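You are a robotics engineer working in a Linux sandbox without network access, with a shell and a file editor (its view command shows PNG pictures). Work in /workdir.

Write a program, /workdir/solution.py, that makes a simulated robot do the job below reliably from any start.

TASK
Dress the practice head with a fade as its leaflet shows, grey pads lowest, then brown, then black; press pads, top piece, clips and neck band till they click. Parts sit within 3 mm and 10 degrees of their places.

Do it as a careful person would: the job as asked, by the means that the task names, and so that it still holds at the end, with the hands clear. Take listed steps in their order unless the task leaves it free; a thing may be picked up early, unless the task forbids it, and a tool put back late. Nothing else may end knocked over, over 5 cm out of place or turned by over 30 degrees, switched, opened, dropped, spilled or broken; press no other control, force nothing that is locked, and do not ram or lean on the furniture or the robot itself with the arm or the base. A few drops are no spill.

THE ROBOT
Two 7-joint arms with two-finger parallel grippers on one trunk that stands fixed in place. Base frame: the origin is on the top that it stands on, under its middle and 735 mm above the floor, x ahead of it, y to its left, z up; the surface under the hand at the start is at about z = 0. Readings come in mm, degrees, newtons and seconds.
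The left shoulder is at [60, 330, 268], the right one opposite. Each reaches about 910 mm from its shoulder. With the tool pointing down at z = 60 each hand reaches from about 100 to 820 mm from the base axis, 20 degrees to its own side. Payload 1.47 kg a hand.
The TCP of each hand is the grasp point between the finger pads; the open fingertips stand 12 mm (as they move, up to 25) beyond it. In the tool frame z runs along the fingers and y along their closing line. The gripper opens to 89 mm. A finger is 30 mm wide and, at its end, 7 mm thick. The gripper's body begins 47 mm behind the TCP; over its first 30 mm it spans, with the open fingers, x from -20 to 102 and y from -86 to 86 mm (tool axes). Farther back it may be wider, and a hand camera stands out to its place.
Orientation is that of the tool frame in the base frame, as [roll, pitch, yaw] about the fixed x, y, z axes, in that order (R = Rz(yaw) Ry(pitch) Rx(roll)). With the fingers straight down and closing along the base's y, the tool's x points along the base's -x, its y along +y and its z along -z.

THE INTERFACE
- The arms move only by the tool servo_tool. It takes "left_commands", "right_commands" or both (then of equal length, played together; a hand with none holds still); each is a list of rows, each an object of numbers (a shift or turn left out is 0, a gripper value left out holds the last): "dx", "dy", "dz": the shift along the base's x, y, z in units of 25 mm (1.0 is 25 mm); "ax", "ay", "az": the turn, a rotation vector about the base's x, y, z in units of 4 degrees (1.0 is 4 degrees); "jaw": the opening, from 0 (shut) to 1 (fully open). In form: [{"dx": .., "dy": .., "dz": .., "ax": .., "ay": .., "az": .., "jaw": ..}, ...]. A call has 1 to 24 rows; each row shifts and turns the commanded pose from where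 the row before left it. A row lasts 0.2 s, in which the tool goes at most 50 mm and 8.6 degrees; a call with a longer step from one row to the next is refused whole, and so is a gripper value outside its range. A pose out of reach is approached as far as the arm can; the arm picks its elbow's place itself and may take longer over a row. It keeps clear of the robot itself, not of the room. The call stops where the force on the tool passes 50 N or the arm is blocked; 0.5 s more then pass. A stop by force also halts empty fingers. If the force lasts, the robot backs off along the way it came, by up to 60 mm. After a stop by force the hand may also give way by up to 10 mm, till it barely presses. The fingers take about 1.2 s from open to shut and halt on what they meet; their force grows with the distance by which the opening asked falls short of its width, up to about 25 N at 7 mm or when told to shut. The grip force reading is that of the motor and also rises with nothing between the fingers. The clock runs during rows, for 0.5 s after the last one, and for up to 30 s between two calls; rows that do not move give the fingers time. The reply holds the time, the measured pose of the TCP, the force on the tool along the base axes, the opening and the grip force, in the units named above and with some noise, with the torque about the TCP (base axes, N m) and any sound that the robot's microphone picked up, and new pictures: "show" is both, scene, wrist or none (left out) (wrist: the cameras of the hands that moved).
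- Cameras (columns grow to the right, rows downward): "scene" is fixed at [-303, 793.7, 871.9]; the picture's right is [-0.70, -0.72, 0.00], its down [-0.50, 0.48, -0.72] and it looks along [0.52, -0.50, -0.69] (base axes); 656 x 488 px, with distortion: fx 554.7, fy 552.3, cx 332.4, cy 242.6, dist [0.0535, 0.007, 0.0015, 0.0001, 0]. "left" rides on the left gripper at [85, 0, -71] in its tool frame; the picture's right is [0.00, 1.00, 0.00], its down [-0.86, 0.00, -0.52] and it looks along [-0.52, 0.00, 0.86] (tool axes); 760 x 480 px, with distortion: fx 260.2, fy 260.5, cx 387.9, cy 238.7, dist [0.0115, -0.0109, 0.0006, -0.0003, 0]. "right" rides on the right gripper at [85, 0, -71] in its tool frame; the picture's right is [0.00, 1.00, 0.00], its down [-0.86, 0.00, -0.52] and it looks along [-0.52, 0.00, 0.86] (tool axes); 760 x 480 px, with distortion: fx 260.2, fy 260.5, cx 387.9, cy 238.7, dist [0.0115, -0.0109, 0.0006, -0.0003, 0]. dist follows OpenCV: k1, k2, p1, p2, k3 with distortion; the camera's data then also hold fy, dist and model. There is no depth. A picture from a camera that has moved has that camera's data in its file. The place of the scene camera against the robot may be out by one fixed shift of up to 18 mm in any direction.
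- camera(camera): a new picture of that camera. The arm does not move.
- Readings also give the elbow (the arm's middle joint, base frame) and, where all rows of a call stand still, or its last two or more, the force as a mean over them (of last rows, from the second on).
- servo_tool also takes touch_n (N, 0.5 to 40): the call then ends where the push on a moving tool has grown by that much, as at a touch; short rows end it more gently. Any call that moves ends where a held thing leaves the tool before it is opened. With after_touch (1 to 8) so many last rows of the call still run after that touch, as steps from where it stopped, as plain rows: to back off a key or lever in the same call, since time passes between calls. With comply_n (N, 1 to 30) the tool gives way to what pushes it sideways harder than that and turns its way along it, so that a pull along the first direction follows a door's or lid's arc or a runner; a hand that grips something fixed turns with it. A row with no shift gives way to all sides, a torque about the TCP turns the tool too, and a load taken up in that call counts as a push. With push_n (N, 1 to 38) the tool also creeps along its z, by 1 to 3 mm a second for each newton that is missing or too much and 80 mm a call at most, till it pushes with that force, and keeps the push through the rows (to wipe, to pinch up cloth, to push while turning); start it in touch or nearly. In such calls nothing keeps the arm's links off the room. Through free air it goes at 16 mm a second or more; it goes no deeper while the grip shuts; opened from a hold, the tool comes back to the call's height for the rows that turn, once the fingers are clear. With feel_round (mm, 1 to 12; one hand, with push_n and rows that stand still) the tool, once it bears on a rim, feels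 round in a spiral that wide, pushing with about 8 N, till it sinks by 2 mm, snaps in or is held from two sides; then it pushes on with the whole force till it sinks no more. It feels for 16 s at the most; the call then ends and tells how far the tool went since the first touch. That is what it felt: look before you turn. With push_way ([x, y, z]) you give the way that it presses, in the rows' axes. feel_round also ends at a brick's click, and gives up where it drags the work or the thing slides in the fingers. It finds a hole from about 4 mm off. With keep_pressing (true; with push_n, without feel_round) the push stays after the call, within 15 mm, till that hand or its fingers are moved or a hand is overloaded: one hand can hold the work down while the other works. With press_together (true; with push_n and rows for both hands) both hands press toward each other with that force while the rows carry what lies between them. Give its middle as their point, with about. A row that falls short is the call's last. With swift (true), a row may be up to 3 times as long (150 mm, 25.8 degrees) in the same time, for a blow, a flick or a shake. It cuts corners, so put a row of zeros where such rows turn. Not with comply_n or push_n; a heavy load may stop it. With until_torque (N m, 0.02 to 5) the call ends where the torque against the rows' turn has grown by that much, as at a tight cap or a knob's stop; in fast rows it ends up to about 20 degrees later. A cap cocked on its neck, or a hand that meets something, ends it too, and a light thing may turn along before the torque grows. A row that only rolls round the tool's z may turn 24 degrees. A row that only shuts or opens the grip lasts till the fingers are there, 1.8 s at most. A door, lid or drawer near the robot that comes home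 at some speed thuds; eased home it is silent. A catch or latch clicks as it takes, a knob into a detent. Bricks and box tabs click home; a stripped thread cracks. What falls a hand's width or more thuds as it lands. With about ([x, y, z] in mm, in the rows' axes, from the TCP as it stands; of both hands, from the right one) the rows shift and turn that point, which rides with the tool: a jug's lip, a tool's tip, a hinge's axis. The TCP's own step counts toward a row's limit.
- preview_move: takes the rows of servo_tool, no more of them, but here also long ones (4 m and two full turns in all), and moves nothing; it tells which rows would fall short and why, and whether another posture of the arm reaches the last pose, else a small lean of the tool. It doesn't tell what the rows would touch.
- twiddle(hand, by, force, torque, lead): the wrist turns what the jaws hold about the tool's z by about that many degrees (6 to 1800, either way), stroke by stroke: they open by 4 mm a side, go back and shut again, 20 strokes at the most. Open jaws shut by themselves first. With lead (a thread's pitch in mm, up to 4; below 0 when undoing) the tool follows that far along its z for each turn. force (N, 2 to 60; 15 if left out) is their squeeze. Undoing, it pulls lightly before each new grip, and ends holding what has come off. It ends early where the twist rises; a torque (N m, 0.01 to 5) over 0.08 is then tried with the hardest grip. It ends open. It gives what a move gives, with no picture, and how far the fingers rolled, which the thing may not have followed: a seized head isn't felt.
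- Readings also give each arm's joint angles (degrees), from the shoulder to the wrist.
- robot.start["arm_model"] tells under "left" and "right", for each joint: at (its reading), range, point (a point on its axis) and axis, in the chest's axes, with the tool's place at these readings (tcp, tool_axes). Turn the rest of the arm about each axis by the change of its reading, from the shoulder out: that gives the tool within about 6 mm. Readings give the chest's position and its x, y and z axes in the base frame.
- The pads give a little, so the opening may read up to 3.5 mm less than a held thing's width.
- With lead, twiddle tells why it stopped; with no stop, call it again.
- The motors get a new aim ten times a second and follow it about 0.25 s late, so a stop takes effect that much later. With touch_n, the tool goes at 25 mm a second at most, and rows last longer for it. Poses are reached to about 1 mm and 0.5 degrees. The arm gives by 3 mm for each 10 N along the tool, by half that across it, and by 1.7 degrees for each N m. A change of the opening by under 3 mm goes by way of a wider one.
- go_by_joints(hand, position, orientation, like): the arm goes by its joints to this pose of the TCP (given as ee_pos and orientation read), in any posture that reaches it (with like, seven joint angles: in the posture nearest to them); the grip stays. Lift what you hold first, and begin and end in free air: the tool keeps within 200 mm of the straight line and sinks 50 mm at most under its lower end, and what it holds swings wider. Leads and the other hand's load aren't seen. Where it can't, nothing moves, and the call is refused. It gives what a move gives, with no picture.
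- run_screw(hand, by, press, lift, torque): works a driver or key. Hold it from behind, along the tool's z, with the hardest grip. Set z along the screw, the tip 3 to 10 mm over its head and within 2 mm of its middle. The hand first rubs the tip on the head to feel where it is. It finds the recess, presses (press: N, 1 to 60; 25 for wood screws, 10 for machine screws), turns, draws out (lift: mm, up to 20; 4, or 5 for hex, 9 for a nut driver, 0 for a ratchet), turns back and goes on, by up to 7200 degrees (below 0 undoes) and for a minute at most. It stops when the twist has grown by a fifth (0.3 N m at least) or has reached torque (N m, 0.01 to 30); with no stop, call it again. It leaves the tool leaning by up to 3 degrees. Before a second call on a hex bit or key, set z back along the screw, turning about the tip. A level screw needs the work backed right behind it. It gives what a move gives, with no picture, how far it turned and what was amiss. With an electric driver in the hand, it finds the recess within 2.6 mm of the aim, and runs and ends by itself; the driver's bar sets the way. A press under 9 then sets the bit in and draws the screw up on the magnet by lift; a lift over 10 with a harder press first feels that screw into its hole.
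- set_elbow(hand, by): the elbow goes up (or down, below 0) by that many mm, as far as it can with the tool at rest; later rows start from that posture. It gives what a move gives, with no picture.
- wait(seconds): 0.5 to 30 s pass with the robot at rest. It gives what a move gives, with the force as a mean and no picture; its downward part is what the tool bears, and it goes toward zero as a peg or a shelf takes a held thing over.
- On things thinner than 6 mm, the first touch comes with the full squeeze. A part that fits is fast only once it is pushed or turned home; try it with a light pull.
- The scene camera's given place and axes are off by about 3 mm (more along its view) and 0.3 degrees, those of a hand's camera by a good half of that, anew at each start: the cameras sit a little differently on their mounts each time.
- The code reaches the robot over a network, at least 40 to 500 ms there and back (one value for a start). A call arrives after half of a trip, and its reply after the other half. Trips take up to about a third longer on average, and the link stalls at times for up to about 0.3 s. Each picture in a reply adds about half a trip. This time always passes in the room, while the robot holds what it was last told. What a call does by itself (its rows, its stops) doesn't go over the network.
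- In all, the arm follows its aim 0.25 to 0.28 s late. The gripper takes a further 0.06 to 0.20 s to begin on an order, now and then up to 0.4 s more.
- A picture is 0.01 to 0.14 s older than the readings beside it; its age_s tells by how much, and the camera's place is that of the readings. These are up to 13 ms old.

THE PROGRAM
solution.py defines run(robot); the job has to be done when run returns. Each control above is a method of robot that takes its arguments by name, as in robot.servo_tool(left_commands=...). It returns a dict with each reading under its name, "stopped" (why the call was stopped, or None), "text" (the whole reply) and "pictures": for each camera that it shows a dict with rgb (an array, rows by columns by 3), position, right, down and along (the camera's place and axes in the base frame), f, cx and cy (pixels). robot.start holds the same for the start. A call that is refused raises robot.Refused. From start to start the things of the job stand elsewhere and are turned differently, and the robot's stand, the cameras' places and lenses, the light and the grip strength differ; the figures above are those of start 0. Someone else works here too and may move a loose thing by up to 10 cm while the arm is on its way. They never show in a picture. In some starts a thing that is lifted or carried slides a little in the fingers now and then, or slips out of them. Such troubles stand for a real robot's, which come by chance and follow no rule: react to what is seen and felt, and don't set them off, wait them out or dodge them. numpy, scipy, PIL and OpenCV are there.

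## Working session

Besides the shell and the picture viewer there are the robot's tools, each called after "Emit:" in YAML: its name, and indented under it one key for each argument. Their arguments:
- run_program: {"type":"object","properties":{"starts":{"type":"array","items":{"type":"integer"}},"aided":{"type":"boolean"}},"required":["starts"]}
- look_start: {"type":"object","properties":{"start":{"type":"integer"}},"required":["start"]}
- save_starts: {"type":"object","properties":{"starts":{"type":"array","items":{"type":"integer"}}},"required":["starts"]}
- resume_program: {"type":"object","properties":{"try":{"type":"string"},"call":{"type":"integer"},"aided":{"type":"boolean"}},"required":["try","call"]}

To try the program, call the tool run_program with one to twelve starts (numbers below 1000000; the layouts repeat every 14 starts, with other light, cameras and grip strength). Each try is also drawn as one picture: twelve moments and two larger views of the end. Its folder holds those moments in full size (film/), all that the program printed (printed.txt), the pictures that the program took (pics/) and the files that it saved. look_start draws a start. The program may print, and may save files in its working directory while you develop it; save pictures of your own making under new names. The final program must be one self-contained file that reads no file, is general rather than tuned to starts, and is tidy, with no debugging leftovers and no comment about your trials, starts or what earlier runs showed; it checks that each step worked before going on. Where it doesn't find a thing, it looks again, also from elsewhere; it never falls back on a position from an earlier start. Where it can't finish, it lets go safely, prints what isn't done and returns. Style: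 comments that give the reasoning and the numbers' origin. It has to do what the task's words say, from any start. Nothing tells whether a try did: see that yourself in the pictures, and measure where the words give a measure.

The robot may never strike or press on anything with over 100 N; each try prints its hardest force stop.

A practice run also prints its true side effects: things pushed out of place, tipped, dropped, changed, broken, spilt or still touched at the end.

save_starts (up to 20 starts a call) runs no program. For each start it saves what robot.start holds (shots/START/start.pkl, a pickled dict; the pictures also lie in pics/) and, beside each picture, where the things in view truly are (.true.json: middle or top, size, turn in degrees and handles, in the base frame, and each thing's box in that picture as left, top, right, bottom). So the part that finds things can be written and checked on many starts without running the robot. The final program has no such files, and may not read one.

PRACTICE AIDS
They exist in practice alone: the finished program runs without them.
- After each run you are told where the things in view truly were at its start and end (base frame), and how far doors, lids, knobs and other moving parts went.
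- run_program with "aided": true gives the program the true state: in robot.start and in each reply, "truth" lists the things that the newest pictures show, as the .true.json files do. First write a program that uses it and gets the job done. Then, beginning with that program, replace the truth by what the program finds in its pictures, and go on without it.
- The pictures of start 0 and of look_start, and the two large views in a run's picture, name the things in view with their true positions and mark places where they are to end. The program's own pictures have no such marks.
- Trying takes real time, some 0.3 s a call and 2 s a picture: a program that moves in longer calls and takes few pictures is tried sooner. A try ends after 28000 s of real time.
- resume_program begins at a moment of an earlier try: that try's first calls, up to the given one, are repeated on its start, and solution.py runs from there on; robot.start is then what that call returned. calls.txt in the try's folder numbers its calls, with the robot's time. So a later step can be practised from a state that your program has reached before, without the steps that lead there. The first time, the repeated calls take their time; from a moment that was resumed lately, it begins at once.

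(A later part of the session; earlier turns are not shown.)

```bash
cd /workdir && cat prog/70_hand.py
```

```text
# -------------------------------------------------------------------------------------- moving

class Trouble(Exception):
    """A step didn't work; the job looks again and goes on from what it finds."""


class OutOfReach(Trouble):
    """No plan was found; the next one is made with less caution."""


class GiveUp(Exception):
    """The job can't be finished."""


# The robot stops by itself before a hand, its fingertips taken as 18 mm balls, enters these balls
# round its columns (sounded out with preview_move).
KEEP_OUT = np.array([(60, y, z, radius) for y in (-330, 330)
                     for z, radius in ((65, 78), (164, 68), (255, 69))], float)

# The best posture for some work and its merit, then all that will do and theirs. A merit of 0
# leaves nothing to wish.
Station = collections.namedtuple("Station", "joints merit choices merits")
Haul = collections.namedtuple("Haul", "merit postures")


def tip_balls(gap):
    """Balls that cover the last 20 mm of the fingers."""
    tip, inner = tip_length(gap), gap / 2
    return np.array([(x, (inner + r) * side, tip - back, r) for side in (-1, 1)
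                     for x, back, r in ((-5, 4, 4), (5, 4, 4), (-8, 15, 7), (8, 15, 7))])


def leg(a, b):
    """Postures every 2 degrees along the straight way between two."""
    return np.linspace(a, b, int(abs(b - a).max() / 2) + 2)


def peril(places):
    """The merit that it costs to carry a part through these places. The higher it would fall
    from, the farther it would bounce and roll: off the table, or in behind the leaflet."""
    heights = np.asarray(places)[:, 2]
    return norm(np.diff(places, axis=0), axis=1) @ (heights[1:] * heights[:-1]) / 2e6


def low_paths(room, first, last, balls, part):
    """Paths of the tool between two poses, straight or bowed and turning either way round, each
    as low as the balls on the tool allow. The least perilous come first."""
    way, yaw, paths = (last - first)[:3, 3], heading(last @ inverse(first)), {}
    side = np.cross(way, [0, 0, 1]) / (norm(way[:2]) + 1)
    levels = np.arange(min(first[2, 3], last[2, 3]), 420, 15)
    for bow, spin in itertools.product(range(-225, 226, 75), (yaw % 360, yaw % 360 - 360)):
        count = int(max(np.hypot(norm(way), 2.3 * bow) / 45, abs(spin) / 22)) + 3
        shares = np.linspace(0, 1, count)[:, None]
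        tilt = six_of(turn("z", -spin) @ last @ inverse(first))
        path = turn("z", spin * shares[:, 0]) @ [nudge(six) for six in shares * tilt] @ first
        path[:, :3, 3] = first[:3, 3] + shares * way + np.sin(np.pi * shares) * bow * side
        between = path[1:-1]
        between[:, 2, 3] = 0
        centres = np.array([carry(pose, balls[:, :3]) for pose in between])
        space = room.distance(centres + levels[:, None, None, None] * [0, 0, 1], part) - balls[:, 3]
        between[:, 2, 3] = np.where(space.min(2) < 28, levels[:, None] + 15, levels[0]).max(0)
        steps = abs(shares - shares.T) * count
        for slope in (70, 25):  # mm from one pose to the next; the arm may need the gentler rise
            between[:, 2, 3] = (path[:, 2, 3] - slope * steps).max(1)[1:-1]
            paths[path.tobytes()] = path.copy()
    return sorted(paths.values(), key=lambda path: peril(path[:, :3, 3]) + len(path) / 10)


def chain(first, layers, last, judged, least):
    """The best Haul from one station to another through one posture of each layer, or None if its
    merit is under `least`. Each posture continues the best of the ways that end near it."""
    ways, merits = first.choices[:, None], first.merits
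    for postures in [*layers, last.choices]:
        steps = cdist(postures, ways[:, -1], "chebyshev")
        totals = np.where(steps < 45, merits - (steps / 35) ** 2, -np.inf)
        hopeful = totals.max(1) + last.merit > least
        if not hopeful.any():
            return None
        ways = np.concatenate([ways[totals.argmax(1)], postures[:, None]], 1)[hopeful]
        merits = totals.max(1)[hopeful]
        merits += last.merits[hopeful] if postures is last.choices else judged(ways[:, -1])
    return Haul(merits.max(), list(ways[merits.argmax()])) if merits.max() > least else None


class Planner:
    """Chooses one arm's postures and ways."""

    MARGIN = 18.0  # kept on the way: it covers the balls' fit and the arm's lag
    OWN_MARGIN = 8.0  # by this much the robot's idea of its own size may differ from ours
    BORDER = 140.0  # a part is carried this far inside the table's edges, never over the floor

    def __init__(self, start, name, room):
        self.name, self.room, self.arm = name, room, Arm(start, name)
        self.other = None
        self.hold = None  # what it holds
        self.joints = np.array(start[name + "_joint angles"]) * self.arm.sign
        self.gap = float(start[name + "_finger_gap"])
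        # At rest the arm is folded and points outward, off the work.
        self.rest = np.array([115 * np.sign(self.arm.base[1, 3]), -20, 0, 115, 0, 85, 0.0])
        self.random = np.random.default_rng(0)
        self.trail = collections.deque(maxlen=4)  # the last stops, the newest first
        self.daring = False
        self.barred = []  # tool poses that have failed, so that something else is tried next

    def dare(self, daring):
        """Forget what has failed. If `daring`, leave it to the robot to keep clear of itself, and
        carry parts up to the table's edge."""
        self.barred, self.daring = [], daring

    @property
    def here(self):
        return Station(self.joints, 0.0, self.joints[None], np.zeros(1))

    def load(self):
        """Balls round the fingertips and what they hold, in the tool frame."""
        held = [self.hold.kind.balls_at(self.hold.pose)] if self.hold else []
        return np.concatenate([tip_balls(self.gap), *held])

    def clearance(self, joints, gap, load=(), ignore=None, other=None):
        """The least distance from anything, for each posture. `load` are more balls on the tool;
        `other` is the other arm's posture, its rest if left out."""
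        fingers = [(0, side * gap / 2, tip_length(gap) - 10, 18) for side in (-1, 1)]
        on_tool = np.r_[hand_balls(gap), np.reshape(load, (-1, 4)), fingers]
        centres, radii = self.arm.balls(joints, on_tool)
        link = np.r_[BALL_LINK, np.full(len(on_tool) - 2, 7), 8, 8]
        theirs, their_radii = self.other.arm.balls(
            self.other.rest if other is None else other,
            np.r_[hand_balls(self.other.gap), self.other.load()])

        def between(mine, places, sizes):
            a = centres[:, mine]
            square = ((a ** 2).sum(-1)[:, :, None] + (places ** 2).sum(-1)[:, None]
                      - 2 * a @ places.transpose(0, 2, 1))
            return (np.sqrt(abs(square)) - radii[mine, None] - sizes).min((1, 2))

        moving, upper = (2 <= link) & (link <= 7), (link == 2) | (link == 3)
        room = np.minimum(self.room.distance(centres[:, moving], ignore), centres[:, moving, 2])
        wrist = len(ARM_BALLS)  # beyond it the arms may come close, to pass a part
        own = np.min([between(moving, theirs[:, :wrist], their_radii[:wrist]) - 10,
                      between(link >= 4, KEEP_OUT[None, :, :3], KEEP_OUT[:, 3]),
                      between(link == 5, centres[:, link == 2], radii[link == 2]) - 7], 0)
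        own -= self.OWN_MARGIN * (-0.5 if self.daring else 1)
        return np.min([(room - radii[moving]).min(1), own,
                       between(moving, theirs[:, wrist:], their_radii[wrist:]),
                       between(link >= 6, centres[:, upper], radii[upper])], 0)

    def station(self, poses, gap, ignore=None, other=None):
        """The best posture at the last of these poses for working at the first, or None."""
        if any(np.less(apart(pose, bar), (15, 5)).all() for bar in self.barred for pose in poses):
            return None
        starts = self.arm.postures(poses[0])
        if len(starts):
            starts = starts[self.clearance(starts, gap, (), ignore, other) > 0]
        if not len(starts):
            return None
        ways = self.arm.follow(starts[::1 + len(starts) // 60], poses)
        ways = ways[np.isfinite(ways).all((1, 2))]
        if not len(ways):
            return None
        clear = self.clearance(ways.reshape(-1, 7), gap, (), ignore, other).reshape(len(ways), -1)
        slack = self.arm.slack(ways).min(1)
        # A stretched elbow or wrist makes the joints race; a low elbow drifts into things.
        stretch = np.minimum(ways[..., 3] - 30, abs(ways[..., 5])).min(1)
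        elbow, wrist = self.arm.frames(ways[:, 0])[:, 4:6, 2, 3].T
        merit = (np.minimum(clear.min(1), 20) + 0.3 * np.minimum(clear[:, -1], 50)
                 + 0.4 * np.minimum(slack, 30) + 0.3 * np.minimum(stretch, 20) + elbow / 50 - 64)
        # A flipped wrist, an arm wound round its column or one that lies on its side is a long way
        # from all other postures.
        wound = abs(ways[:, 0, 0] + ways[:, 0, 2])
        merit -= (10 * (ways[:, 0, 5] < 0) + np.maximum(wound - 130, 0) / 4
                  + np.maximum(wrist - elbow - 70, 0) / 5)
        merit -= np.maximum(ways[..., 3].max(1) - 150, 0)  # the robot shuns a tightly folded arm
        merit[(clear.min(1) < 0) | (slack < 5)] = -np.inf
        best = np.argmax(merit - abs(ways[:, -1] - self.joints).max(1) / 40)
        found = Station(ways[best, -1], merit[best], ways[:, -1], merit)
        return found if np.isfinite(found.merit) else None

    def haul(self, first, last, gap, load, part=None, least=-np.inf):
        """The best way to carry a part low from one station to another, or None if there is none
        with more merit than `least`. The stations' merits count toward that."""
        def judged(postures):
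            clear = self.clearance(postures, gap, load, part)
            flaws = np.maximum(self.MARGIN - clear, 0) + np.maximum(postures[:, 3] - 150, 0)
            return np.where(clear > 4, -flaws / 4, -np.inf)

        ends, best = self.arm.frames([first.joints, last.joints])[:, 7], None
        border = min(*(self.room.inside(ends[:, :3, 3]) - 15), self.BORDER)
        for path in low_paths(self.room, *ends, np.r_[hand_balls(gap), load], part):
            layers, risk = [self.arm.postures(pose, 4) for pose in path[1:-1]], peril(path[:, :3, 3])
            # Most paths fail on the joints alone, which is much quicker to find out.
            found = (self.room.inside(path[:, :3, 3]).min() > border
                     and chain(first, layers, last, lambda postures: 0, least + risk)
                     and chain(first, layers, last, judged, least + risk))
            if found:
                passed = np.concatenate(list(map(leg, found.postures, found.postures[1:])))
                clear = self.clearance(passed, gap, load, part)
                if clear.min() > min(*(clear[[0, -1]] - 3), 12):
                    best = found._replace(merit=found.merit - risk)
                    least = best.merit + 5  # a smaller gain isn't worth the search
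        return best

    def passable(self, ends):
        """The test of whether postures may be passed on the way between these two."""
        load = self.load()

        def room_at(joints):
            space = self.clearance(joints, self.gap, load, other=self.other.joints)
            return space, self.hold and self.room.inside(self.arm.frames(joints)[:, 7, :3, 3])

        end_space, end_inside = room_at(ends)
        border = self.hold and min(*(end_inside - 15), 0 if self.daring else self.BORDER)

        def free(joints):
            space, inside = room_at(joints)
            # The ends may be tighter than the margin, so it builds up away from them.
            wanted = end_space - 1 + abs(joints[:, None] - ends).max(-1) / 2
            clear = space >= np.minimum(wanted.min(1), self.MARGIN)
            return clear & (inside > border) if self.hold else clear

        return free

    def stops(self, ends, free):
        """Postures to try on the way between two, the shortest detours first."""
        for spread in (12, 25, 40, 60, 80, 80, 100, 100):
            stops = (ends[0] + self.random.random((3000, 1)) * (ends[1] - ends[0])
                     + self.random.normal(0, spread, (3000, 7)))
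            # With the tool pointing up or the elbow low, the robot may choose another posture.
            frames = self.arm.frames(stops)
            elbows, tools = frames[:, 4, 2, 3], frames[:, 7]
            plain = (tools[:, 2, 2] < -0.3) & (elbows > np.maximum(tools[:, 2, 3], 420))
            plain &= (self.arm.slack(stops) > 8) & (stops[:, 3] < 155)
            stops = np.r_[stops[plain][:200], [self.rest]]
            yield from sorted(stops[free(stops)], key=lambda at: norm(at - ends, axis=1).sum())[:50]
            if spread > 40:  # a tight corner is best left the way it was entered
                yield from self.trail

    def route(self, goal):
        """Postures from here to the goal between which the joints can go straight, if any."""
        ends = np.array([self.joints, goal])
        free = self.passable(ends)

        def open_leg(a, b):
            return free(leg(a, b)[::6]).all() and free(leg(a, b)).all()

        def shortened(first, *rest):
            far = max(i for i, stop in enumerate(rest) if i == 0 or open_leg(first, stop))
            return [rest[far]] + (shortened(*rest[far:]) if rest[far + 1:] else [])

        def grow(tree, stop):
            """Lead one of a tree's ways toward a stop. Gives that way if it gets there."""
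            way = tree[0]
            if not open_leg(way[-1], stop):
                way = min(tree, key=lambda known: norm(known[-1] - stop))
                passed = leg(way[-1], stop)
                blocked = np.flatnonzero(~free(passed))
                if len(blocked):
                    if blocked[0] > 6:
                        tree.append(way + [passed[blocked[0] - 3]])
                    return None
            tree.append(way + [stop])
            return way

        if open_leg(*ends):
            return [goal]
        trees = [[[ends[0]]], [[ends[1]]]]  # ways grow from both ends till they meet
        for stop in self.stops(ends, free):
            there, back = (grow(tree, stop) for tree in trees)
            if there and back:
                return shortened(*there, stop, *back[::-1])
        print("  NO ROUTE", ends.round().tolist())  #DEV
        return []

    def straightened(self, postures):
        """The stops of a haul: postures are left out where going straight is about as safe."""
        def risk(passed):
            return peril(self.arm.frames(passed)[:, 7, :3, 3])

        free, stops = self.passable(np.array([postures[0], postures[-1]])), []
        while len(postures) > 1:
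            far = len(postures) - 1
            while far > 1:
                straight = leg(postures[0], postures[far])
                if risk(straight) < 1.1 * risk(postures[:far + 1]) + 0.2 and free(straight).all():
                    break
                far -= 1
            postures = postures[far:]
            stops.append(postures[0])
        return stops

    def direct(self, goal):
        """Whether go_by_joints may take the straight way there: it wants the tool within 200 mm
        of the straight line and 50 mm at most under its lower end."""
        tools = self.arm.frames(leg(self.joints, goal))[:, 7, :3, 3]
        bow = norm(tools - np.linspace(tools[0], tools[-1], len(tools)), axis=1).max()
        return bow < 170 and tools[[0, -1], 2].min() - tools[:, 2].min() < 35


class Hand(Planner):
    """One arm with its gripper and camera."""

    def __init__(self, robot, name, room):
        super().__init__(robot.start, name, room)
        self.robot = robot
        self.skew = np.eye(4)  # how the camera truly sits
        self.head = None  # the head's pose as this hand measured it
        # The TCP's reading and the camera's place differ by a steady millimetre; everything is
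        # measured with the camera, so its frame is used.
        tool = View(robot.start["pictures"][name]).tool
        self.bias = tool[:3, 3] - robot.start[name + "_ee_pos"]
        self.read(robot.start)
        self.aim = self.pose  # the pose last commanded
        self.stopped, self.text = None, ""

    def read(self, reply):
        place, angles, joints, self.force, self.gap = (
            np.float64(reply[f"{self.name}_{what}"])
            for what in ("ee_pos", "orientation", "joint angles", "ft_force", "finger_gap"))
        self.pose = shift(*(place + self.bias))
        self.pose[:3, :3] = Rotation.from_euler("xyz", angles, degrees=True).as_matrix()
        self.joints = joints * self.arm.sign
        self.time = reply.get("time")  #DEV

    def note(self, reply):
        self.stopped, self.text = reply.get("stopped"), reply.get("text", "")
        self.read(reply)
        self.other.read(reply)
        self.room.listen(reply)

    def servo(self, rows, **options):
        self.note(self.robot.servo_tool(**{self.name + "_commands": rows}, **options))

    def move(self, *stages, gap=None, hold=0, **options):
        """Straight lines through stages of (pose, mm per row). True if it got to the end."""
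        rows, aims = [], [self.aim]
        for pose, pace in stages:
            first = aims[-1]
            way = pose[:3, 3] - first[:3, 3]
            twist = six_of(pose @ inverse(first))[3:]
            count = int(max(1, np.ceil(norm(way) / pace), np.ceil(norm(twist) / 6)))
            row = dict(zip(("dx", "dy", "dz", "ax", "ay", "az"),
                           (np.r_[way / 25, twist / 4] / count).tolist()))
            rows += [row if gap is None else {**row, "jaw": gap / OPEN}] * count
            aims.append(pose)
        rows += [{"dx": 0.0}] * hold
        for first in range(0, len(rows), 24):
            self.servo(rows[first:first + 24], **options)
            if "out of reach" in self.text:
                self.barred.append(aims[-1])
            if self.stopped or "out of reach" in self.text:
                self.aim = self.pose
                if "row's line" in self.text:  # after a touch the aim stays on the line
                    way = way / norm(way)
                    self.aim = shift(*way * (way @ (self.pose - aims[-1])[:3, 3])) @ aims[-1]
                return False
        self.aim = aims[-1]
        return True

    def grip(self, gap):
        self.servo([{"jaw": float(np.clip(gap / OPEN, 0, 1))}])

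    def close_on(self, grasp):
        """Shut the fingers. True if they halt at the grasp's width, give or take their padding."""
        self.grip(0)
        if abs(self.gap - grasp.width) > 2: print("  gap", self.gap, grasp.width)  #DEV
        return abs(self.gap - grasp.width) < 4 + abs(grasp.askew) / 2

    def let_go(self, gap):
        self.grip(gap)
        self.hold = None

    def check_hold(self):
        """The fingers shut fully once their part has slipped out."""
        if self.hold and (self.gap < 3 or "left the tool" in self.text):
            kind, self.hold = self.hold.kind, None
            self.room.lose(kind, self.pose[:3, 3])
            print("  lost at", self.pose[:3, 3], self.gap, "t", self.time)  #DEV
            raise Trouble(f"the {kind.title} slipped out of the fingers")

    def back_off(self, *stages):
        """A move into free air, taken up again if it is stopped."""
        if not self.move(*stages):
            self.move(stages[-1])

    def feel_round(self, way):
        """Press gently and circle till the part finds its seat."""
        self.servo([{"dx": 0.0}] * 3, push_n=12, feel_round=5, push_way=way.tolist())
        self.aim = self.pose

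    def travel(self, goal, alone=True):
        """Go to a posture by a free way. With `alone`, the other arm makes room first."""
        if alone:
            self.other.park()
        pose = self.arm.frames(goal)[0, 7]
        for _ in range(4):
            stops = self.route(goal)
            for stop in stops:
                self.trail.appendleft(self.joints)
                if not self.go(stop):
                    break
            if max(apart(self.aim, pose)) < 1:
                return
            if not stops:
                break
        self.barred.append(pose)
        raise Trouble(f"the {self.name} arm found no way")

    def bring(self, station):
        """Carry the held part to a station: low over the table if the arm can, else by any way."""
        self.other.park()
        for _ in range(3):
            haul = self.haul(self.here, station, self.gap, self.load())
            print("  haul", haul and (round(haul.merit), round(station.merit), len(haul.postures)))  #DEV
            if not haul:
                break
            if all(self.go(stop) for stop in self.straightened(haul.postures)):
                return
        self.travel(station.joints)

    def go(self, goal, halvings=3):
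        """One leg by the joints, in halves if it is too long for one call. False if it is refused
        or ends with the elbow elsewhere: the way on has to be planned anew then."""
        if self.direct(goal):
            pose = self.arm.frames(goal)[0, 7]
            angles = Rotation.from_matrix(pose[:3, :3]).as_euler("xyz", degrees=True)
            try:
                self.note(self.robot.go_by_joints(
                    hand=self.name, position=(pose[:3, 3] - self.bias).tolist(),
                    orientation=angles.tolist(), like=(goal * self.arm.sign).tolist()))
            except self.robot.Refused:
                pass
            else:
                self.aim = self.pose if self.stopped else pose
                self.check_hold()
                if self.stopped:
                    raise Trouble(f"the {self.name} arm stopped: {self.stopped}")
                elbows = self.arm.frames([self.joints, goal])[:, 4, :3, 3]
                if norm(elbows[0] - elbows[1]) > 25: print("POSTURE", self.joints, goal)  #DEV
                return norm(elbows[0] - elbows[1]) < 25
        return (halvings > 0 and self.go((self.joints + goal) / 2, halvings - 1)
                and self.go(goal, halvings - 1))

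    def park(self):
        if apart(self.pose, self.arm.frames(self.rest)[0, 7])[0] > 20:
            self.travel(self.rest, alone=False)

    def look(self):
        reply = self.robot.camera(camera=self.name)
        self.room.listen(reply)
        return self.view_of(reply)

    def view_of(self, reply):
        """This hand's picture in a reply, with balls round what it may show of the arms."""
        own, other = (hand.arm.balls(hand.joints, hand_balls(hand.gap)) for hand in (self, self.other))
        arms = np.r_[np.c_[own[0][0], own[1]][:np.sum(BALL_LINK < 6)], np.c_[other[0][0], other[1]]]
        view = View(reply["pictures"][self.name], self.skew, self.gap, arms)  #DEV
        return self.robot.keep(self, view, reply)  #DEV
        return View(reply["pictures"][self.name], self.skew, self.gap, arms)
```

```bash
cd /workdir && cat prog/80_plan.py prog/85_handle.py
```

```text
# ------------------------------------------------------------------------------ choosing grasps

LIFT = 90.0  # from a part on the table back to where the approach to it begins
STAND_OFF = 60.0  # likewise from its place on the head
SHOVE = 65.0  # a push by a pad's length frees a part from whatever it leans on


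def line_of(pose, way, length):
    """Poses along a straight line from a pose."""
    return [shift(*np.multiply(way, d)) @ pose for d in np.linspace(0, length, 5)]


def gaze(target, distance, yaw, pitch):
    """The tool pose whose camera looks at a target; at a pitch of 31 it looks straight down."""
    axes = turn("z", yaw) @ turn("y", pitch) @ DOWN
    return shift(*(target - carry(axes @ MOUNT, [0, 0, distance]))) @ axes


def space_for(balls, poses, room, part):
    """How near balls on the tool come to anything but this part, as it passes these poses."""
    centres = np.array([carry(pose, balls[:, :3]) for pose in poses])
    return (room.distance(centres, part) - balls[:, 3]).min()


def table_station(hand, part, tool, grasp):
    """Where the arm stands to take or put down a part with this tool pose, as Planner.station."""
    poses, room = line_of(tool, -tool[:3, 2], LIFT), hand.room
    if space_for(hand_balls(grasp.opening), poses, room, part) < 0:
        return None
    spare = min(space_for(tip_balls(grasp.opening), poses, room, part),
                space_for(part.kind.balls_at(inverse(tool) @ part.pose), poses[1:], room, part))
    found = hand.station(poses, grasp.opening, part) if spare > -2 else None
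    tight = 2 * max(5 - spare, 0)
    return found and found._replace(merit=found.merit - tight, merits=found.merits - tight)


def head_station(hand, seat, held, gap):
    """Where the arm stands to press on a part that lies at `held` in the tool frame."""
    seat = hand.head @ seat
    return hand.station(line_of(seat @ inverse(held), seat[:3, 2], STAND_OFF), gap + 8, "head")


Way = collections.namedtuple("Way", "merit hand grasp goal", defaults=[None])
Pick = collections.namedtuple("Pick", "merit risk hand grasp goal part pose station")


def mountings(hands, kind, seat):
    """The ways in which a part can be pressed on, the best first."""
    stations = ((hand, grasp, head_station(hand, seat, inverse(grasp.tool), grasp.width))
                for hand in hands if hand.head is not None for grasp in kind.grasps if grasp.mounts)
    return sorted((Way(station.merit - grasp.cost, hand, grasp, station)
                   for hand, grasp, station in stations if station), key=lambda way: -way.merit)


def picks(ways, parts):
    """The ways to take one of these parts, the best first. Each is worked out only when none that
    is already known can be better."""
    def bound(way, part):
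        # A part that this hand has already measured is preferred, so the choice settles.
        merit = way.merit - 8 * (part.measured_by is not way.hand)
        goal = way.hand.arm.frames(way.goal.joints)[0, 7, :3, 3] if way.goal else part.place
        return merit, peril([part.place + [0, 0, LIFT], goal])

    known = []
    for way, part in sorted(itertools.product(ways, parts), key=lambda pair: -np.subtract(*bound(*pair))):
        merit, risk = bound(way, part)
        while known and known[-1].merit >= merit - risk:
            yield known.pop()
        for end in (0, 180) if part.kind.symmetric else (0,):
            pose = part.pose @ turn("z", end) @ way.grasp.squaring
            if station := table_station(way.hand, part, pose @ way.grasp.tool, way.grasp):
                known.append(Pick(merit - risk + station.merit, risk, *way[1:], part, pose, station))
        known.sort(key=lambda pick: pick.merit)
    yield from known[::-1]


def direct_pick(ways, parts):
    """The best way to take one of these parts and carry it low to its place, or None."""
    best = None
    for pick in itertools.islice(picks(ways, parts), 10):
        least = best.merit if best else -np.inf
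        if pick.merit < least + 3:
            break
        rest, grasp = pick.merit + pick.risk - pick.station.merit - pick.goal.merit, pick.grasp
        load = np.r_[tip_balls(grasp.width), pick.part.kind.balls_at(inverse(grasp.tool))]
        if haul := pick.hand.haul(pick.station, pick.goal, grasp.width, load, pick.part, least - rest):
            best = pick._replace(merit=rest + haul.merit,
                                 station=pick.station._replace(joints=haul.postures[0]))
    return best


def any_pick(hands, parts):
    """The best way to get one of these parts off its place by whatever grasp, or None."""
    found = []
    for choice in (lambda kind: kind.grasps, Kind.makeshifts):
        for part in parts:
            ways = [Way(-grasp.cost, hand, grasp) for grasp in choice(part.kind) for hand in hands]
            found += itertools.islice(picks(ways, [part]), 1)
        if any(pick.merit > -60 for pick in found):
            break
    return max(found, key=lambda pick: pick.merit, default=None)


def meeting(giver, kind, held):
    """How the other hand can take a part that lies at `held` in this one: its grasp, and the
    postures of both arms. They meet between their columns, above the head and the leaflet."""
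    def fingers_apart(grasp):
        mine, theirs = tip_balls(giver.gap), tip_balls(grasp.width)
        gaps = norm(mine[:, None, :3] - carry(held @ grasp.tool, theirs[:, :3]), axis=-1)
        return (gaps - mine[:, 3:] - theirs[:, 3]).min() > 1

    # The deepest grasps come last in a kind's list.
    ways = [grasp for grasp in kind.grasps if grasp.lean == 0 and fingers_apart(grasp)][-2:]
    across, best = -90 * np.sign(giver.arm.base[1, 3]), (-np.inf, None)
    for grasp, x, yaw, roll in itertools.product(ways, (340, 420), (-25, 0, 25), range(15, 360, 45)):
        # Both hands point down by the same angle.
        dip = 90 - np.degrees(np.arccos(np.clip((held @ grasp.tool)[2, 2], -1, 1))) / 2
        tool = shift(x, 0, 350) @ turn("z", across + yaw) @ turn("y", 90 + dip) @ turn("z", roll)
        giving = giver.station(line_of(tool, -tool[:3, 2], STAND_OFF)[::-1], giver.gap + 20)
        if giving and giving.merit > best[0]:
            tool = tool @ held @ grasp.tool
            taking = giver.other.station(line_of(tool, -tool[:3, 2], LIFT), grasp.opening,
                                         other=giving.joints)
            if taking and giving.merit + taking.merit > best[0]:
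                best = (giving.merit + taking.merit, (grasp, giving.joints, taking.joints))
    if not best[1]:
        raise OutOfReach(f"the hands can't meet to turn the {kind.title} over")
    print("  meeting", round(best[0]), best[1][0].width, best[1][1:])  #DEV
    return best[1]


def free_space(room, kind, spots, ignore=None):
    """How much room there is to spare for a part of this kind and a hand, at each spot."""
    return np.min([room.distance(spots, ignore) - norm((kind.high - kind.low)[:2]) / 2 - 10,
                   room.distance(spots + [0, 0, 130], ignore) - 90,  # for the gripper's body
                   norm(abs(spots[:, :2]) - [60, 330], axis=1) - 180,  # off the arms' own feet
                   room.inside(spots) - 90], 0)


def free_spots(room, kind):
    """Places on the table where a part can be put down, the best first."""
    spots = Grid((140, -600), (580, 800), 20).at(15).reshape(-1, 3)
    space = free_space(room, kind, spots)
    # Spots between the arms come first, as both can reach them.
    merit = np.where(space > 0, np.minimum(space, 50) - abs(spots[:, 1]) / 15, -np.inf)
    while np.isfinite(merit.max()):
        spot = spots[merit.argmax()]
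        merit[norm(spots - spot, axis=1) < 70] = -np.inf
        yield spot


Sweep = collections.namedtuple("Sweep", "hand joints dragging first middle last")


def sweep(hands, part):
    """How shut fingers can move a part toward more room, or None. They push it if they can come
    down behind it however it may be turned; in a tight corner they drag it by its top."""
    room, frames = hands[0].room, turn("z", np.arange(0, 360, 20))
    space = free_space(room, part.kind, part.place + SHOVE * frames[:, :3, 1], part)
    corners, balls = part.pieces - part.place, np.r_[tip_balls(0), hand_balls(0)]
    for dragging, frame in itertools.product((False, True), frames[np.argsort(-space)[:10]]):
        way = frame[:3, 1]
        if dragging:
            height, stroke = part.pieces[..., 2].max(), (0, 0, SHOVE)
        else:
            behind, rear = -norm(corners, axis=-1).max() - 20, (corners @ way).min() - 7
            height, stroke = 3, (behind, 0, rear + SHOVE)
        for lean, yaw, hand in itertools.product((0, 30, -30, 50, 65), (0, 180), hands):
            middle = Grasp(0, shift(*part.place[:2], height) @ frame, yaw, lean).tool
            first, _, last = low = [shift(*way * along) @ middle for along in stroke]
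            poses = low[:0:-1] + line_of(first, -first[:3, 2], LIFT)
            high = shift(z=0 if dragging else STAND_OFF) @ low
            if space_for(balls, [*poses, *high], room, part) > 0:
                if station := hand.station(poses, 0, part):
                    return Sweep(hand, station.joints, dragging, first, middle, last)
    return None


# ------------------------------------------------------------------------------ handling a part

def pick_up(pick, wary):
    """Take a part from the table, unless it has been moved since it was measured."""
    hand, grasp, part = pick.hand, pick.grasp, pick.part
    tool = pick.pose @ grasp.tool
    hand.grip(min(hand.gap, grasp.opening))
    hand.travel(pick.station.joints)
    try:
        hand.move((tool @ shift(z=-50), 20), gap=grasp.opening, hold=2)
        if not Sight(hand.look(), hand.room).confirms(part, wary):
            raise Trouble(f"the {part.kind.title} is no longer where it was")
        hand.move((tool @ shift(z=-6), 5), (tool, 2), touch_n=6)
        if apart(hand.aim, tool)[0] > 2 or not hand.close_on(grasp):
            hand.barred.append(tool)
            print("  short", apart(hand.aim, tool)[0], "gap", hand.gap)  #DEV
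            raise Trouble(f"the fingers didn't get hold of the {part.kind.title}")
        # The closing fingers have brought the part into their middle and square to them.
        off = nudge(six_of(inverse(hand.pose) @ tool) * [1, 0, 1, 0, 1, 0])
        hand.hold = Hold(part.kind, grasp, off @ inverse(grasp.tool), hand.look())
        hand.room.parts.remove(part)
    except Trouble:
        part.measured_by = None
        hand.grip(grasp.opening)
        raise
    finally:
        hand.back_off((tool @ shift(z=-LIFT), 15))
    hand.check_hold()


def put_down(hand, part, station):
    """Set the held part on the table, so that it lies as `part` does."""
    hold = hand.hold
    hand.bring(station)
    hold.update(hand.look())
    tool = part.pose @ inverse(hold.pose)
    try:
        hand.move((tool @ shift(z=-LIFT), 20), (tool @ shift(z=-60), 20))
        hand.check_hold()
        hand.move((tool @ shift(z=-6), 5), (tool @ shift(z=2), 1.5), touch_n=3)
        hand.check_hold()
        hand.room.parts.append(part)  # whatever it touched, the place is taken now
        # If it touches early at a second place too, it is the part itself that hangs low.
        if apart(hand.pose, tool)[0] > 8 and not hold.touched_early:
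            hold.touched_early, part.trust = True, 0.0
            raise Trouble(f"the {hold.kind.title} touched something above the table")
        hand.let_go(hold.grasp.opening)
    finally:
        hand.back_off((tool @ shift(z=-LIFT), 15))


def shove(part, plan):
    """Move a part that lies oddly, or where no grasp fits, into the open. To push it, the fingers
    feel for its top and go 10 mm lower: so it topples, or leaves behind what it lies on."""
    def come_down(pose, height):
        """Gives the height over the pose at which the fingers then are just clear."""
        hand.back_off((shift(z=STAND_OFF - (hand.aim - pose)[2, 3]) @ hand.aim, 15),
                      (shift(z=STAND_OFF) @ pose, 15))
        free = hand.move((shift(z=height) @ pose, 2.5), touch_n=3)
        return height if free else (hand.pose - pose)[2, 3] + 3

    hand, part.measured_by = plan.hand, None
    hand.grip(0)
    hand.travel(plan.joints)
    away = hand.aim
    if plan.dragging:
        hand.move((plan.first @ shift(z=-40), 15))
        hand.move((plan.first @ shift(z=12), 2.5), touch_n=3)
        last = plan.last @ inverse(plan.first) @ hand.aim
        hand.move((last, 4), push_n=4, push_way=[0, 0, -1])
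        hand.aim = hand.pose
        retreat = hand.pose @ shift(z=-30)
    else:
        top = come_down(plan.middle, 0) - 3
        up = shift(z=come_down(plan.first, max(top - 10, 0)))
        print("  top", top, "height", up[2, 3])  #DEV
        retreat = up @ plan.first
        hand.move((retreat, 3), (up @ plan.last, 5), touch_n=8)
    print("  shoved", plan.dragging, (hand.pose - plan.first)[:3, 3], (plan.last - plan.first)[:3, 3], hand.stopped)  #DEV
    share = SHOVE / apart(plan.first, plan.last)[0]
    part.pose = shift(*share * (hand.pose - plan.first)[:2, 3]) @ part.pose
    hand.back_off((retreat, 10), (away, 15))


def turn_over(giver):
    """Pass a part that was picked up overturned to the other hand, which takes it by its top."""
    taker, hold, kind = giver.other, giver.hold, giver.hold.kind.upright
    grasp, giving, taking = meeting(giver, kind, hold.pose @ hold.kind.turned)
    giver.travel(giving)
    taker.grip(grasp.opening)
    taker.travel(taking, alone=False)
    giver.check_hold()
    hold.update(giver.look())
    tool = giver.pose @ hold.pose @ hold.kind.turned @ grasp.tool
    taker.move((tool @ shift(z=-45), 15))
    taker.move((tool @ shift(z=-6), 5), (tool, 2), touch_n=4)
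    if apart(taker.aim, tool)[0] > 3 or not taker.close_on(grasp):
        taker.grip(grasp.opening)
        taker.back_off((tool @ shift(z=-LIFT), 15))
        raise Trouble(f"the other hand didn't get hold of the {kind.title}")
    giver.let_go(giver.gap + 20)
    giver.back_off((giver.aim @ shift(z=-STAND_OFF), 10))
    taker.hold = Hold(kind, grasp, inverse(grasp.tool), taker.look())


def push_to(hand, goal, normal, limit):
    """Move slowly toward a pose till something snaps or resists with `limit` newtons, and ease
    off. Gives how far short of the pose the hand is."""
    idle, fast = hand.force, hand.room.fast

    def short():
        return (hand.pose - goal)[:3, 3] @ normal

    hand.move((goal, 1.2), touch_n=4)
    for _ in range(12):  # the arm gives 3 mm for 10 N, so each step adds about 4 N
        print(f"    push {short():.1f} {((hand.force - idle) @ normal):.1f}N fast {hand.room.fast}", six_of(inverse(goal) @ hand.pose)[:2], (hand.force - idle) @ goal[:3, :2])  #DEV
        if hand.room.fast > fast or (hand.force - idle) @ normal > limit or short() < 0.8:
            break
        hand.move((shift(*-1.2 * normal) @ hand.aim, 2), hold=2)
    if (hand.force - idle) @ normal > 5:
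        hand.move((shift(*-normal) @ hand.pose, 2))
    return short()


# How far from the skull's middle the fingertips must stay beside a pad: at the skin, or at the
# top of the row below. A finger that opens while it bears on that row would tear it off.
SHOULDERS = {"grey": SKULL_RADIUS, "brown": 100.0, "black": 103.7}


def lowest_height(hold):
    """How high above its place a held part is when the fingers may go no farther."""
    width = hold.grasp.width
    tips = box(np.linspace(-15, 15, 7), (-width / 2, width / 2), [tip_length(width)])
    radii = norm(carry(shift(z=SKULL_RADIUS) @ inverse(hold.pose), tips), axis=1)
    height = SHOULDERS.get(hold.kind.name, 0) - radii.min()
    return height if height > 0.5 else -3.0


def set_on(hand, seat):
    """Put the held part on its stud, push it as far as the fingers may go and let go. If it
    doesn't find its stud, it stays in the hand."""
    hold, normal, fast = hand.hold, seat[:3, 2], hand.room.fast
    clip = hold.kind.name in TUFTS

    def over(height):
        return seat @ shift(z=height) @ inverse(hold.pose)

    def entered():
        height = (inverse(seat) @ hand.pose @ hold.pose)[2, 3]
        # A pad stays on its stud unlatched, but a clip would slide off its sloping tuft.
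        return hand.room.fast > fast or not clip and height < max(lowest_height(hold), 3.5) + 1

    # A stud touches its socket's rim 6 mm before it is home; a clip's teeth are 13 mm long.
    near = 22 if clip else 12
    try:
        hand.move((over(STAND_OFF), 15), (over(40), 15))
        hand.check_hold()
        if not hand.move((over(near + 4), 5), (over(near), 2), hold=1, touch_n=10):
            hand.check_hold()
            raise Trouble(f"the {hold.kind.title} met something on its way to its place")
        hold.update(hand.look())
        if lowest_height(hold) > 4.5:
            raise Trouble(f"the {hold.kind.title} has slid too deep into the fingers")
        hand.move((over(near), 2), hold=2)
        # The socket's chamfer leads the stud in with some 5 N; more means it stands on the rim.
        push_to(hand, over(lowest_height(hold)), normal, 16 if clip else 10)
        if not entered():
            hand.check_hold()
            hand.feel_round(-normal)
            st(hand, seat, "feel")  #DEV
        if not entered():
            raise Trouble(f"the {hold.kind.title} didn't find its place")
        st(hand, seat, "release")  #DEV
        hand.let_go(hold.grasp.width + 9)
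    except Trouble:
        hand.back_off((shift(*15 * normal) @ hand.pose, 5), (over(STAND_OFF), 15))
        raise


def press_home(hand, kind, seat, grasp):
    """Press on a part with the fingertips, the hand turned as for this grasp. Gives how far above
    its place the part then is: far below zero if it isn't there."""
    gap = 33 if kind.name == "top" else 4  # the top piece is pressed by its two tufts
    tool = seat @ Grasp(gap, shift(z=kind.high[2]), grasp.yaw, grasp.lean).tool
    normal = seat[:3, 2]
    hand.back_off((shift(*10 * normal) @ hand.aim, 5), (shift(*14 * normal) @ tool, 6))
    hand.grip(gap)
    height = push_to(hand, shift(*-6 * normal) @ tool, normal, 18) - 6
    hand.back_off((shift(*14 * normal) @ tool, 5))
    print("   home", round(height, 1))  #DEV
    return height


def take_back(hand, hold, seat):
    """Grasp a part that lies loose on its place again, if it is still there."""
    tool = seat @ shift(z=max(lowest_height(hold), 0) + 1) @ inverse(hold.pose)
    hand.grip(hold.grasp.opening)
    hand.move((shift(*20 * seat[:3, 2]) @ tool, 5), (tool, 2), touch_n=3)
    if hand.close_on(hold.grasp):
        hand.hold = hold
    else:
        hand.room.lose(hold.kind, seat[:3, 3])
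        hand.grip(hold.grasp.opening)
```

```bash
cd /workdir && cat prog/90_job.py
```

```text
# ------------------------------------------------------------------------------------- the job

class Step:
    """A kind of part and its place in the head's frame."""

    def __init__(self, name, seat):
        self.kind, self.seat = KINDS[name], seat


# The leaflet's steps in their order. A row is filled from one side to the other, so that no pad
# has to go in between two others.
STEPS = [*(Step(colour, on_skull(row, column)) for colour, row in ROWS.items() for column in COLUMNS),
         Step("top", STUD_FRAMES[-1]),
         *(Step(colour, STUD_FRAMES[-1] @ tuft) for colour, tuft in TUFTS.items()),
         Step("band", NECK)]


class Job:
    """Does one action at a time, each chosen from what is then known of the room."""

    def __init__(self, robot):
        self.robot, self.room = robot, Room()
        self.hands = left, right = [Hand(robot, name, self.room) for name in HANDS]
        left.other, right.other = right, left
        self.done = []
        self.ways = {}  # for each step, how its part can be pressed on
        self.setbacks = 0  # since the last part went on
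        self.searches = 0  # how often since then the whole table was searched in vain
        self.snags = []  # where since then a part couldn't be made out or taken

    @property
    def to_do(self):
        return [step for step in STEPS if step not in self.done]

    def dare(self, daring):
        for hand in self.hands:
            hand.dare(daring)

    def look_at(self, hands, target, distance, yaw=180):
        """Look at a place with the first of these hands that can, from as straight above as its
        surroundings allow and with the hand turned as near to `yaw` as it can be."""
        corners = target + box((-22, 22), (-22, 22), [5])
        swings = (0, 45, -45, 90, -90, 135, -135, 180)
        # After each setback the look comes from another side and at another slant.
        pitches = (8 if self.setbacks % 2 else 22, 0, -15)
        for hand, pitch, swing in itertools.product(hands, pitches, swings):
            pose = gaze(target, distance, yaw + swing + 70 * self.setbacks, pitch)
            lines = np.linspace(corners, (pose @ MOUNT)[:3, 3], 30)[3:]
            columns = norm(lines[5:, :, None, :2] - KEEP_OUT[:, :2], axis=-1) - 60
            in_sight = self.room.fixed_distance(lines).min() > 8 and columns.min() > 0
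            station = in_sight and hand.station([pose], OPEN)
            if station and station.merit > -25:
                hand.travel(station.joints)
                hand.grip(OPEN)  # open fingers hide least
                return hand.look()
        return None

    def nearest(self, place):
        return sorted(self.hands, key=lambda hand: norm(hand.arm.base[:3, 3] - place))

    def survey(self):
        """Find the head, the leaflet and the loose parts, and learn how the cameras sit."""
        views = [hand.view_of(self.robot.start) for hand in self.hands]
        lookouts = list(box([350], (-400, 400, -150, 150), [LEAFLET_FACE[2] + 15]))
        while (head := spot_head(views)) is None:
            if not lookouts:
                raise GiveUp("the head isn't to be seen")
            place = lookouts.pop()
            views += filter(None, [self.look_at(self.nearest(place), place, 200)])
        self.room.head, self.room.leaflet = head, spot_leaflet(views, head)
        for hand in self.nearest(head[:3, 3]):
            views += self.calibrate(hand)
        self.room.leaflet = spot_leaflet(views, self.room.head)
        for view in views:
            self.take_in(view)
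        print("head", six_of(self.room.head), "leaflet", six_of(self.room.leaflet), "parts", len(self.room.parts))  #DEV

    def calibrate(self, hand):
        """Let a hand measure the studs from all round; one that can't will only pass parts on to
        the other. Gives the views."""
        target, views = carry(self.room.head, [0, 0, 205]), []
        way = hand.arm.base[:3, 3] - target
        for yaws in ((-100, -20, 30, 110), (140, 60, 0, -60)):
            for yaw, pitch in zip(yaws + np.degrees(np.arctan2(way[1], way[0])), (0, 31, -5, 0)):
                station = hand.station([gaze(target, 260, yaw, pitch)], hand.gap)
                if station:
                    hand.travel(station.joints)
                    views.append(hand.look())
            if len(views) >= 3:
                head, skew, share = measure_head(views, self.room.head)
                print(hand.name, len(views), six_of(head), six_of(skew), round(share, 2))  #DEV
                if share > 0.5:
                    self.room.head, hand.head, hand.skew = head, head, skew
                    break
        return views

    def take_in(self, view):
        """Bring the list of loose parts up to date with a picture. Gives those newly entered."""
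        sight, entered = Sight(view, self.room), []
        wanted = {step.kind for step in self.to_do}
        parts = [part for part in self.room.parts
                 if part.kind.upright in wanted and sight.shows(part)]
        for new in sight.parts():
            # Of two parts at one place one is mistaken, unless one has fallen on the other.
            rivals = [old for old in parts
                      if min(old.distance(new.place), new.distance(old.place)) < 5
                      and not self.room.missed & ({old.kind.upright} ^ {new.kind.upright})]
            if new.kind.upright in wanted and all(new.trust > old.trust and not old.measured_by
                                                  for old in rivals):
                parts = [old for old in parts if old not in rivals] + [new]
                entered.append(new)
        self.room.parts = parts
        return [part for part in entered if part in parts]

    def candidates(self, kind):
        """The loose parts of a kind: no more of them than are still to be put on."""
        parts = [part for part in self.room.parts if part.kind.upright is kind]
        parts.sort(key=lambda part: -part.trust)
        return parts[:sum(step.kind is kind for step in self.to_do)]

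    def measure(self, sought, pick):
        """Find a part's exact pose from nearby, with the hand that is to take it if there is one."""
        title, place = sought.kind.title, sought.place
        if pick:
            view = self.look_at([pick.hand], place, 200, heading(pick.pose @ pick.grasp.tool) + 180)
            if not view:
                pick.hand.travel(pick.station.joints)
                view = pick.hand.look()
        else:
            view = self.look_at(self.nearest(place), place, 200)
        self.room.parts.remove(sought)
        for part in self.take_in(view) if view else ():
            if part.kind.name == sought.kind.name and norm(part.place - place) < 60:
                print("  seen", kname(part.kind), part.place, "%.0f ov %.2f fit %.2f lead %.2f" % (heading(part.pose), part.overlap, part.fit, part.lead), "moved %.0f %.0f" % apart(part.pose, sought.pose), dev_error(view, part), view.tag)  #DEV
                if pick and part.overlap > 0.6 and part.lead > 0.05:
                    part.measured_by = pick.hand
                    return
        if not pick:
            raise OutOfReach(f"no hand can get at the {title}")
        raise Trouble(f"the {title} didn't show clearly where it was expected")

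    def scan(self, place):
        """Look at the stretch of table round a place."""
        view = self.look_at(self.nearest(place), place, 330)
        if view:
            self.take_in(view)

    def search(self, kind):
        """Look over the table, stretch by stretch, till a part of this kind shows."""
        places = carry(self.room.head, box((-230, -10, 210), range(-440, 560, 190), [10]))
        first = self.room.fallen.get(kind.name, self.room.head[:3, 3])
        for place in self.snags[-1:] + sorted(places, key=lambda place: norm(place - first)):
            self.scan(place)
            if self.candidates(kind):
                return
        self.searches += 1
        self.room.missed.add(kind)
        raise (Trouble if self.searches < 6 else GiveUp)(f"no {kind.title} is to be seen")

    def set_aside(self, hand, ways=()):
        """Put the held part on the table, if possible so that one of `ways` can take it up."""
        hold, options = hand.hold, []
        for spot in itertools.islice(free_spots(self.room, hold.kind), 16):
            for yaw in range(0, 360, 45):
                part = Part(hold.kind, hold.kind.lying_at(spot, yaw), trust=1.0)
                if station := table_station(hand, part, part.pose @ inverse(hold.pose), hold.grasp):
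                    again = next(picks(ways, [part]), None)
                    merit = again.merit - ways[0].merit if again else -100 * bool(ways)
                    merit -= peril([hand.pose[:3, 3], spot + [0, 0, LIFT]])
                    options.append((station.merit + merit, part, station))
            options.sort(key=lambda option: -option[0])
            if len(options) > 3 and options[3][0] > -30:
                break
        if not options:
            raise OutOfReach(f"there is no room to put down the {hold.kind.title}")
        low = (option for option in options[:12]
               if hand.haul(hand.here, option[2], hand.gap, hand.load(), least=option[2].merit - 25))
        best = next(low, options[0])
        print("  aside", best[0].round(), options[0][0].round(), six_of(best[1].pose))  #DEV
        put_down(hand, *best[1:])

    def carry_to(self, hand, step):
        """Bring the held part in front of its place."""
        for _ in range(3):
            planned = hand.hold.pose
            station = head_station(hand, step.seat, planned, hand.gap)
            if not station:
                break
            hand.bring(station)
            hand.hold.update(hand.look())
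            if max(apart(planned, hand.hold.pose)) < 4:  # else the station may no longer do
                return
        raise Trouble(f"the {step.kind.title} has slid too far in the fingers")

    def mount(self, hand, step):
        """Press the held part on; it counts as done only if it snaps."""
        self.carry_to(hand, step)
        hold, seat, away, snaps = hand.hold, hand.head @ step.seat, hand.aim, self.room.snaps
        set_on(hand, seat)
        if self.room.fast <= len(self.done):
            press_home(hand, step.kind, seat, hold.grasp)
        if self.room.snaps == snaps:
            take_back(hand, hold, seat)
        else:
            self.done.append(step)
            self.setbacks, self.searches, self.snags, self.room.missed = 0, 0, [], set()
            self.dare(False)
        hand.back_off((shift(*15 * seat[:3, 2]) @ hand.aim, 5), (away, 15))
        if step not in self.done:
            raise Trouble(f"the {step.kind.title} didn't snap")

    def secure(self):
        """A part has popped loose: press all again, from the newest outward, till it snaps back
        or is found missing."""
        newest = self.done[-1].seat
        for step in sorted(self.done, key=lambda step: apart(step.seat, newest)[0]):
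            _, hand, grasp, station = self.ways[step][0]
            hand.grip(grasp.width)
            hand.travel(station.joints)
            away, seat = hand.aim, hand.head @ step.seat
            if press_home(hand, step.kind, seat, grasp) < -4 and self.room.fast < len(self.done):
                self.done.remove(step)
                self.room.lose(step.kind, seat[:3, 3])
            hand.back_off((away, 15))
            if self.room.fast >= len(self.done):
                return
        print("A part popped, and none snapped when all were pressed again: one may be loose.")
        self.room.fast = len(self.done)

    def take(self, part, pick):
        """Measure a part, or pick it up if that is done. After three failures at one place it is
        pushed elsewhere instead."""
        snags = sum(norm(place - part.place) < 50 for place in self.snags)
        patience = 1 if part.kind in self.room.missed else 3
        try:
            if plan := snags >= patience and sweep(self.hands, part):
                print("  SHOVE", kname(part.kind), part.place)  #DEV
                self.snags = []
                shove(part, plan)
            elif not pick or part.measured_by is not pick.hand:
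                self.measure(part, pick)
            else:
                pick_up(pick, wary=not snags)
        except Trouble:
            self.snags.append(part.place)
            raise

    def advance(self, step):
        """Take the next action toward getting a step done."""
        kind = step.kind
        if self.setbacks > 1:  # something may have knocked its part over
            self.room.fallen.setdefault(kind.name, self.room.head[:3, 3])
        if self.setbacks or step not in self.ways:
            self.ways[step] = mountings(self.hands, kind, step.seat)
        if not self.ways[step]:
            raise OutOfReach(f"no hand reaches the place of the {kind.title}")
        for hand in self.hands:
            if hand.hold:
                self.set_aside(hand, self.ways[step] if hand.hold.kind is kind else ())
        while self.room.unchecked:
            self.scan(self.room.unchecked.pop())
        if not self.candidates(kind):
            self.search(kind)
        parts = self.candidates(kind)
        # A part that no hand can both take and press on is first moved to a better place.
        direct = direct_pick(self.ways[step], [part for part in parts if part.kind is kind])
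        pick = direct or any_pick(self.hands, parts)
        if pick: print(kname(pick.part.kind), pick.hand.name, "direct" if direct else "RELAY", "w", pick.grasp.width, "lean", pick.grasp.lean, "cost", round(pick.grasp.cost), "merit %.0f" % pick.merit, pick.part.place, "t", pick.hand.time, "call", self.robot.n)  #DEV
        self.take(pick.part if pick else parts[-1], pick)
        if pick and pick.hand.hold:
            if direct:
                self.mount(pick.hand, step)
            elif pick.part.kind is not kind:
                turn_over(pick.hand)

    def dress(self):
        """A part takes two actions, and two more each time it has to be moved or turned over."""
        for _ in range(12 * len(STEPS)):
            if self.robot.n > 760: print("Stopping: dev time"); return  #DEV
            self.room.fast = min(max(self.room.fast, 0), len(self.done))
            try:
                if self.room.fast < len(self.done) and not any(hand.hold for hand in self.hands):
                    self.secure()
                elif self.to_do:
                    self.advance(self.to_do[0])
                else:
                    return
            except Trouble as trouble:
                print(f"Setback: {trouble}.")
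                self.setbacks += 1
                if isinstance(trouble, OutOfReach) or self.setbacks == 5:
                    self.dare(True)
                if self.setbacks > 12: raise GiveUp("dev")  #DEV
                if self.setbacks > 20:
                    break
        raise GiveUp("too many setbacks")

    def finish(self):
        """Put down whatever is still held and take the hands away."""
        for hand in 3 * sorted(self.hands, key=lambda hand: not hand.hold):
            try:
                if hand.hold:
                    self.set_aside(hand)
                hand.park()
            except Trouble as trouble:
                print(f"Setback: {trouble}.")
                self.dare(True)


def run(robot):
    robot = Recorder(robot)  #DEV
    job = Job(robot)
    robot.job = job  #DEV
    try:
        job.survey()
        job.dress()
    except (Trouble, GiveUp) as trouble:
        print(f"Stopping: {trouble}.")
    job.finish()
    if job.to_do:
        print("Not put on:", ", ".join(step.kind.title for step in job.to_do) + ".")
    else:
        print("The head is dressed.")
```

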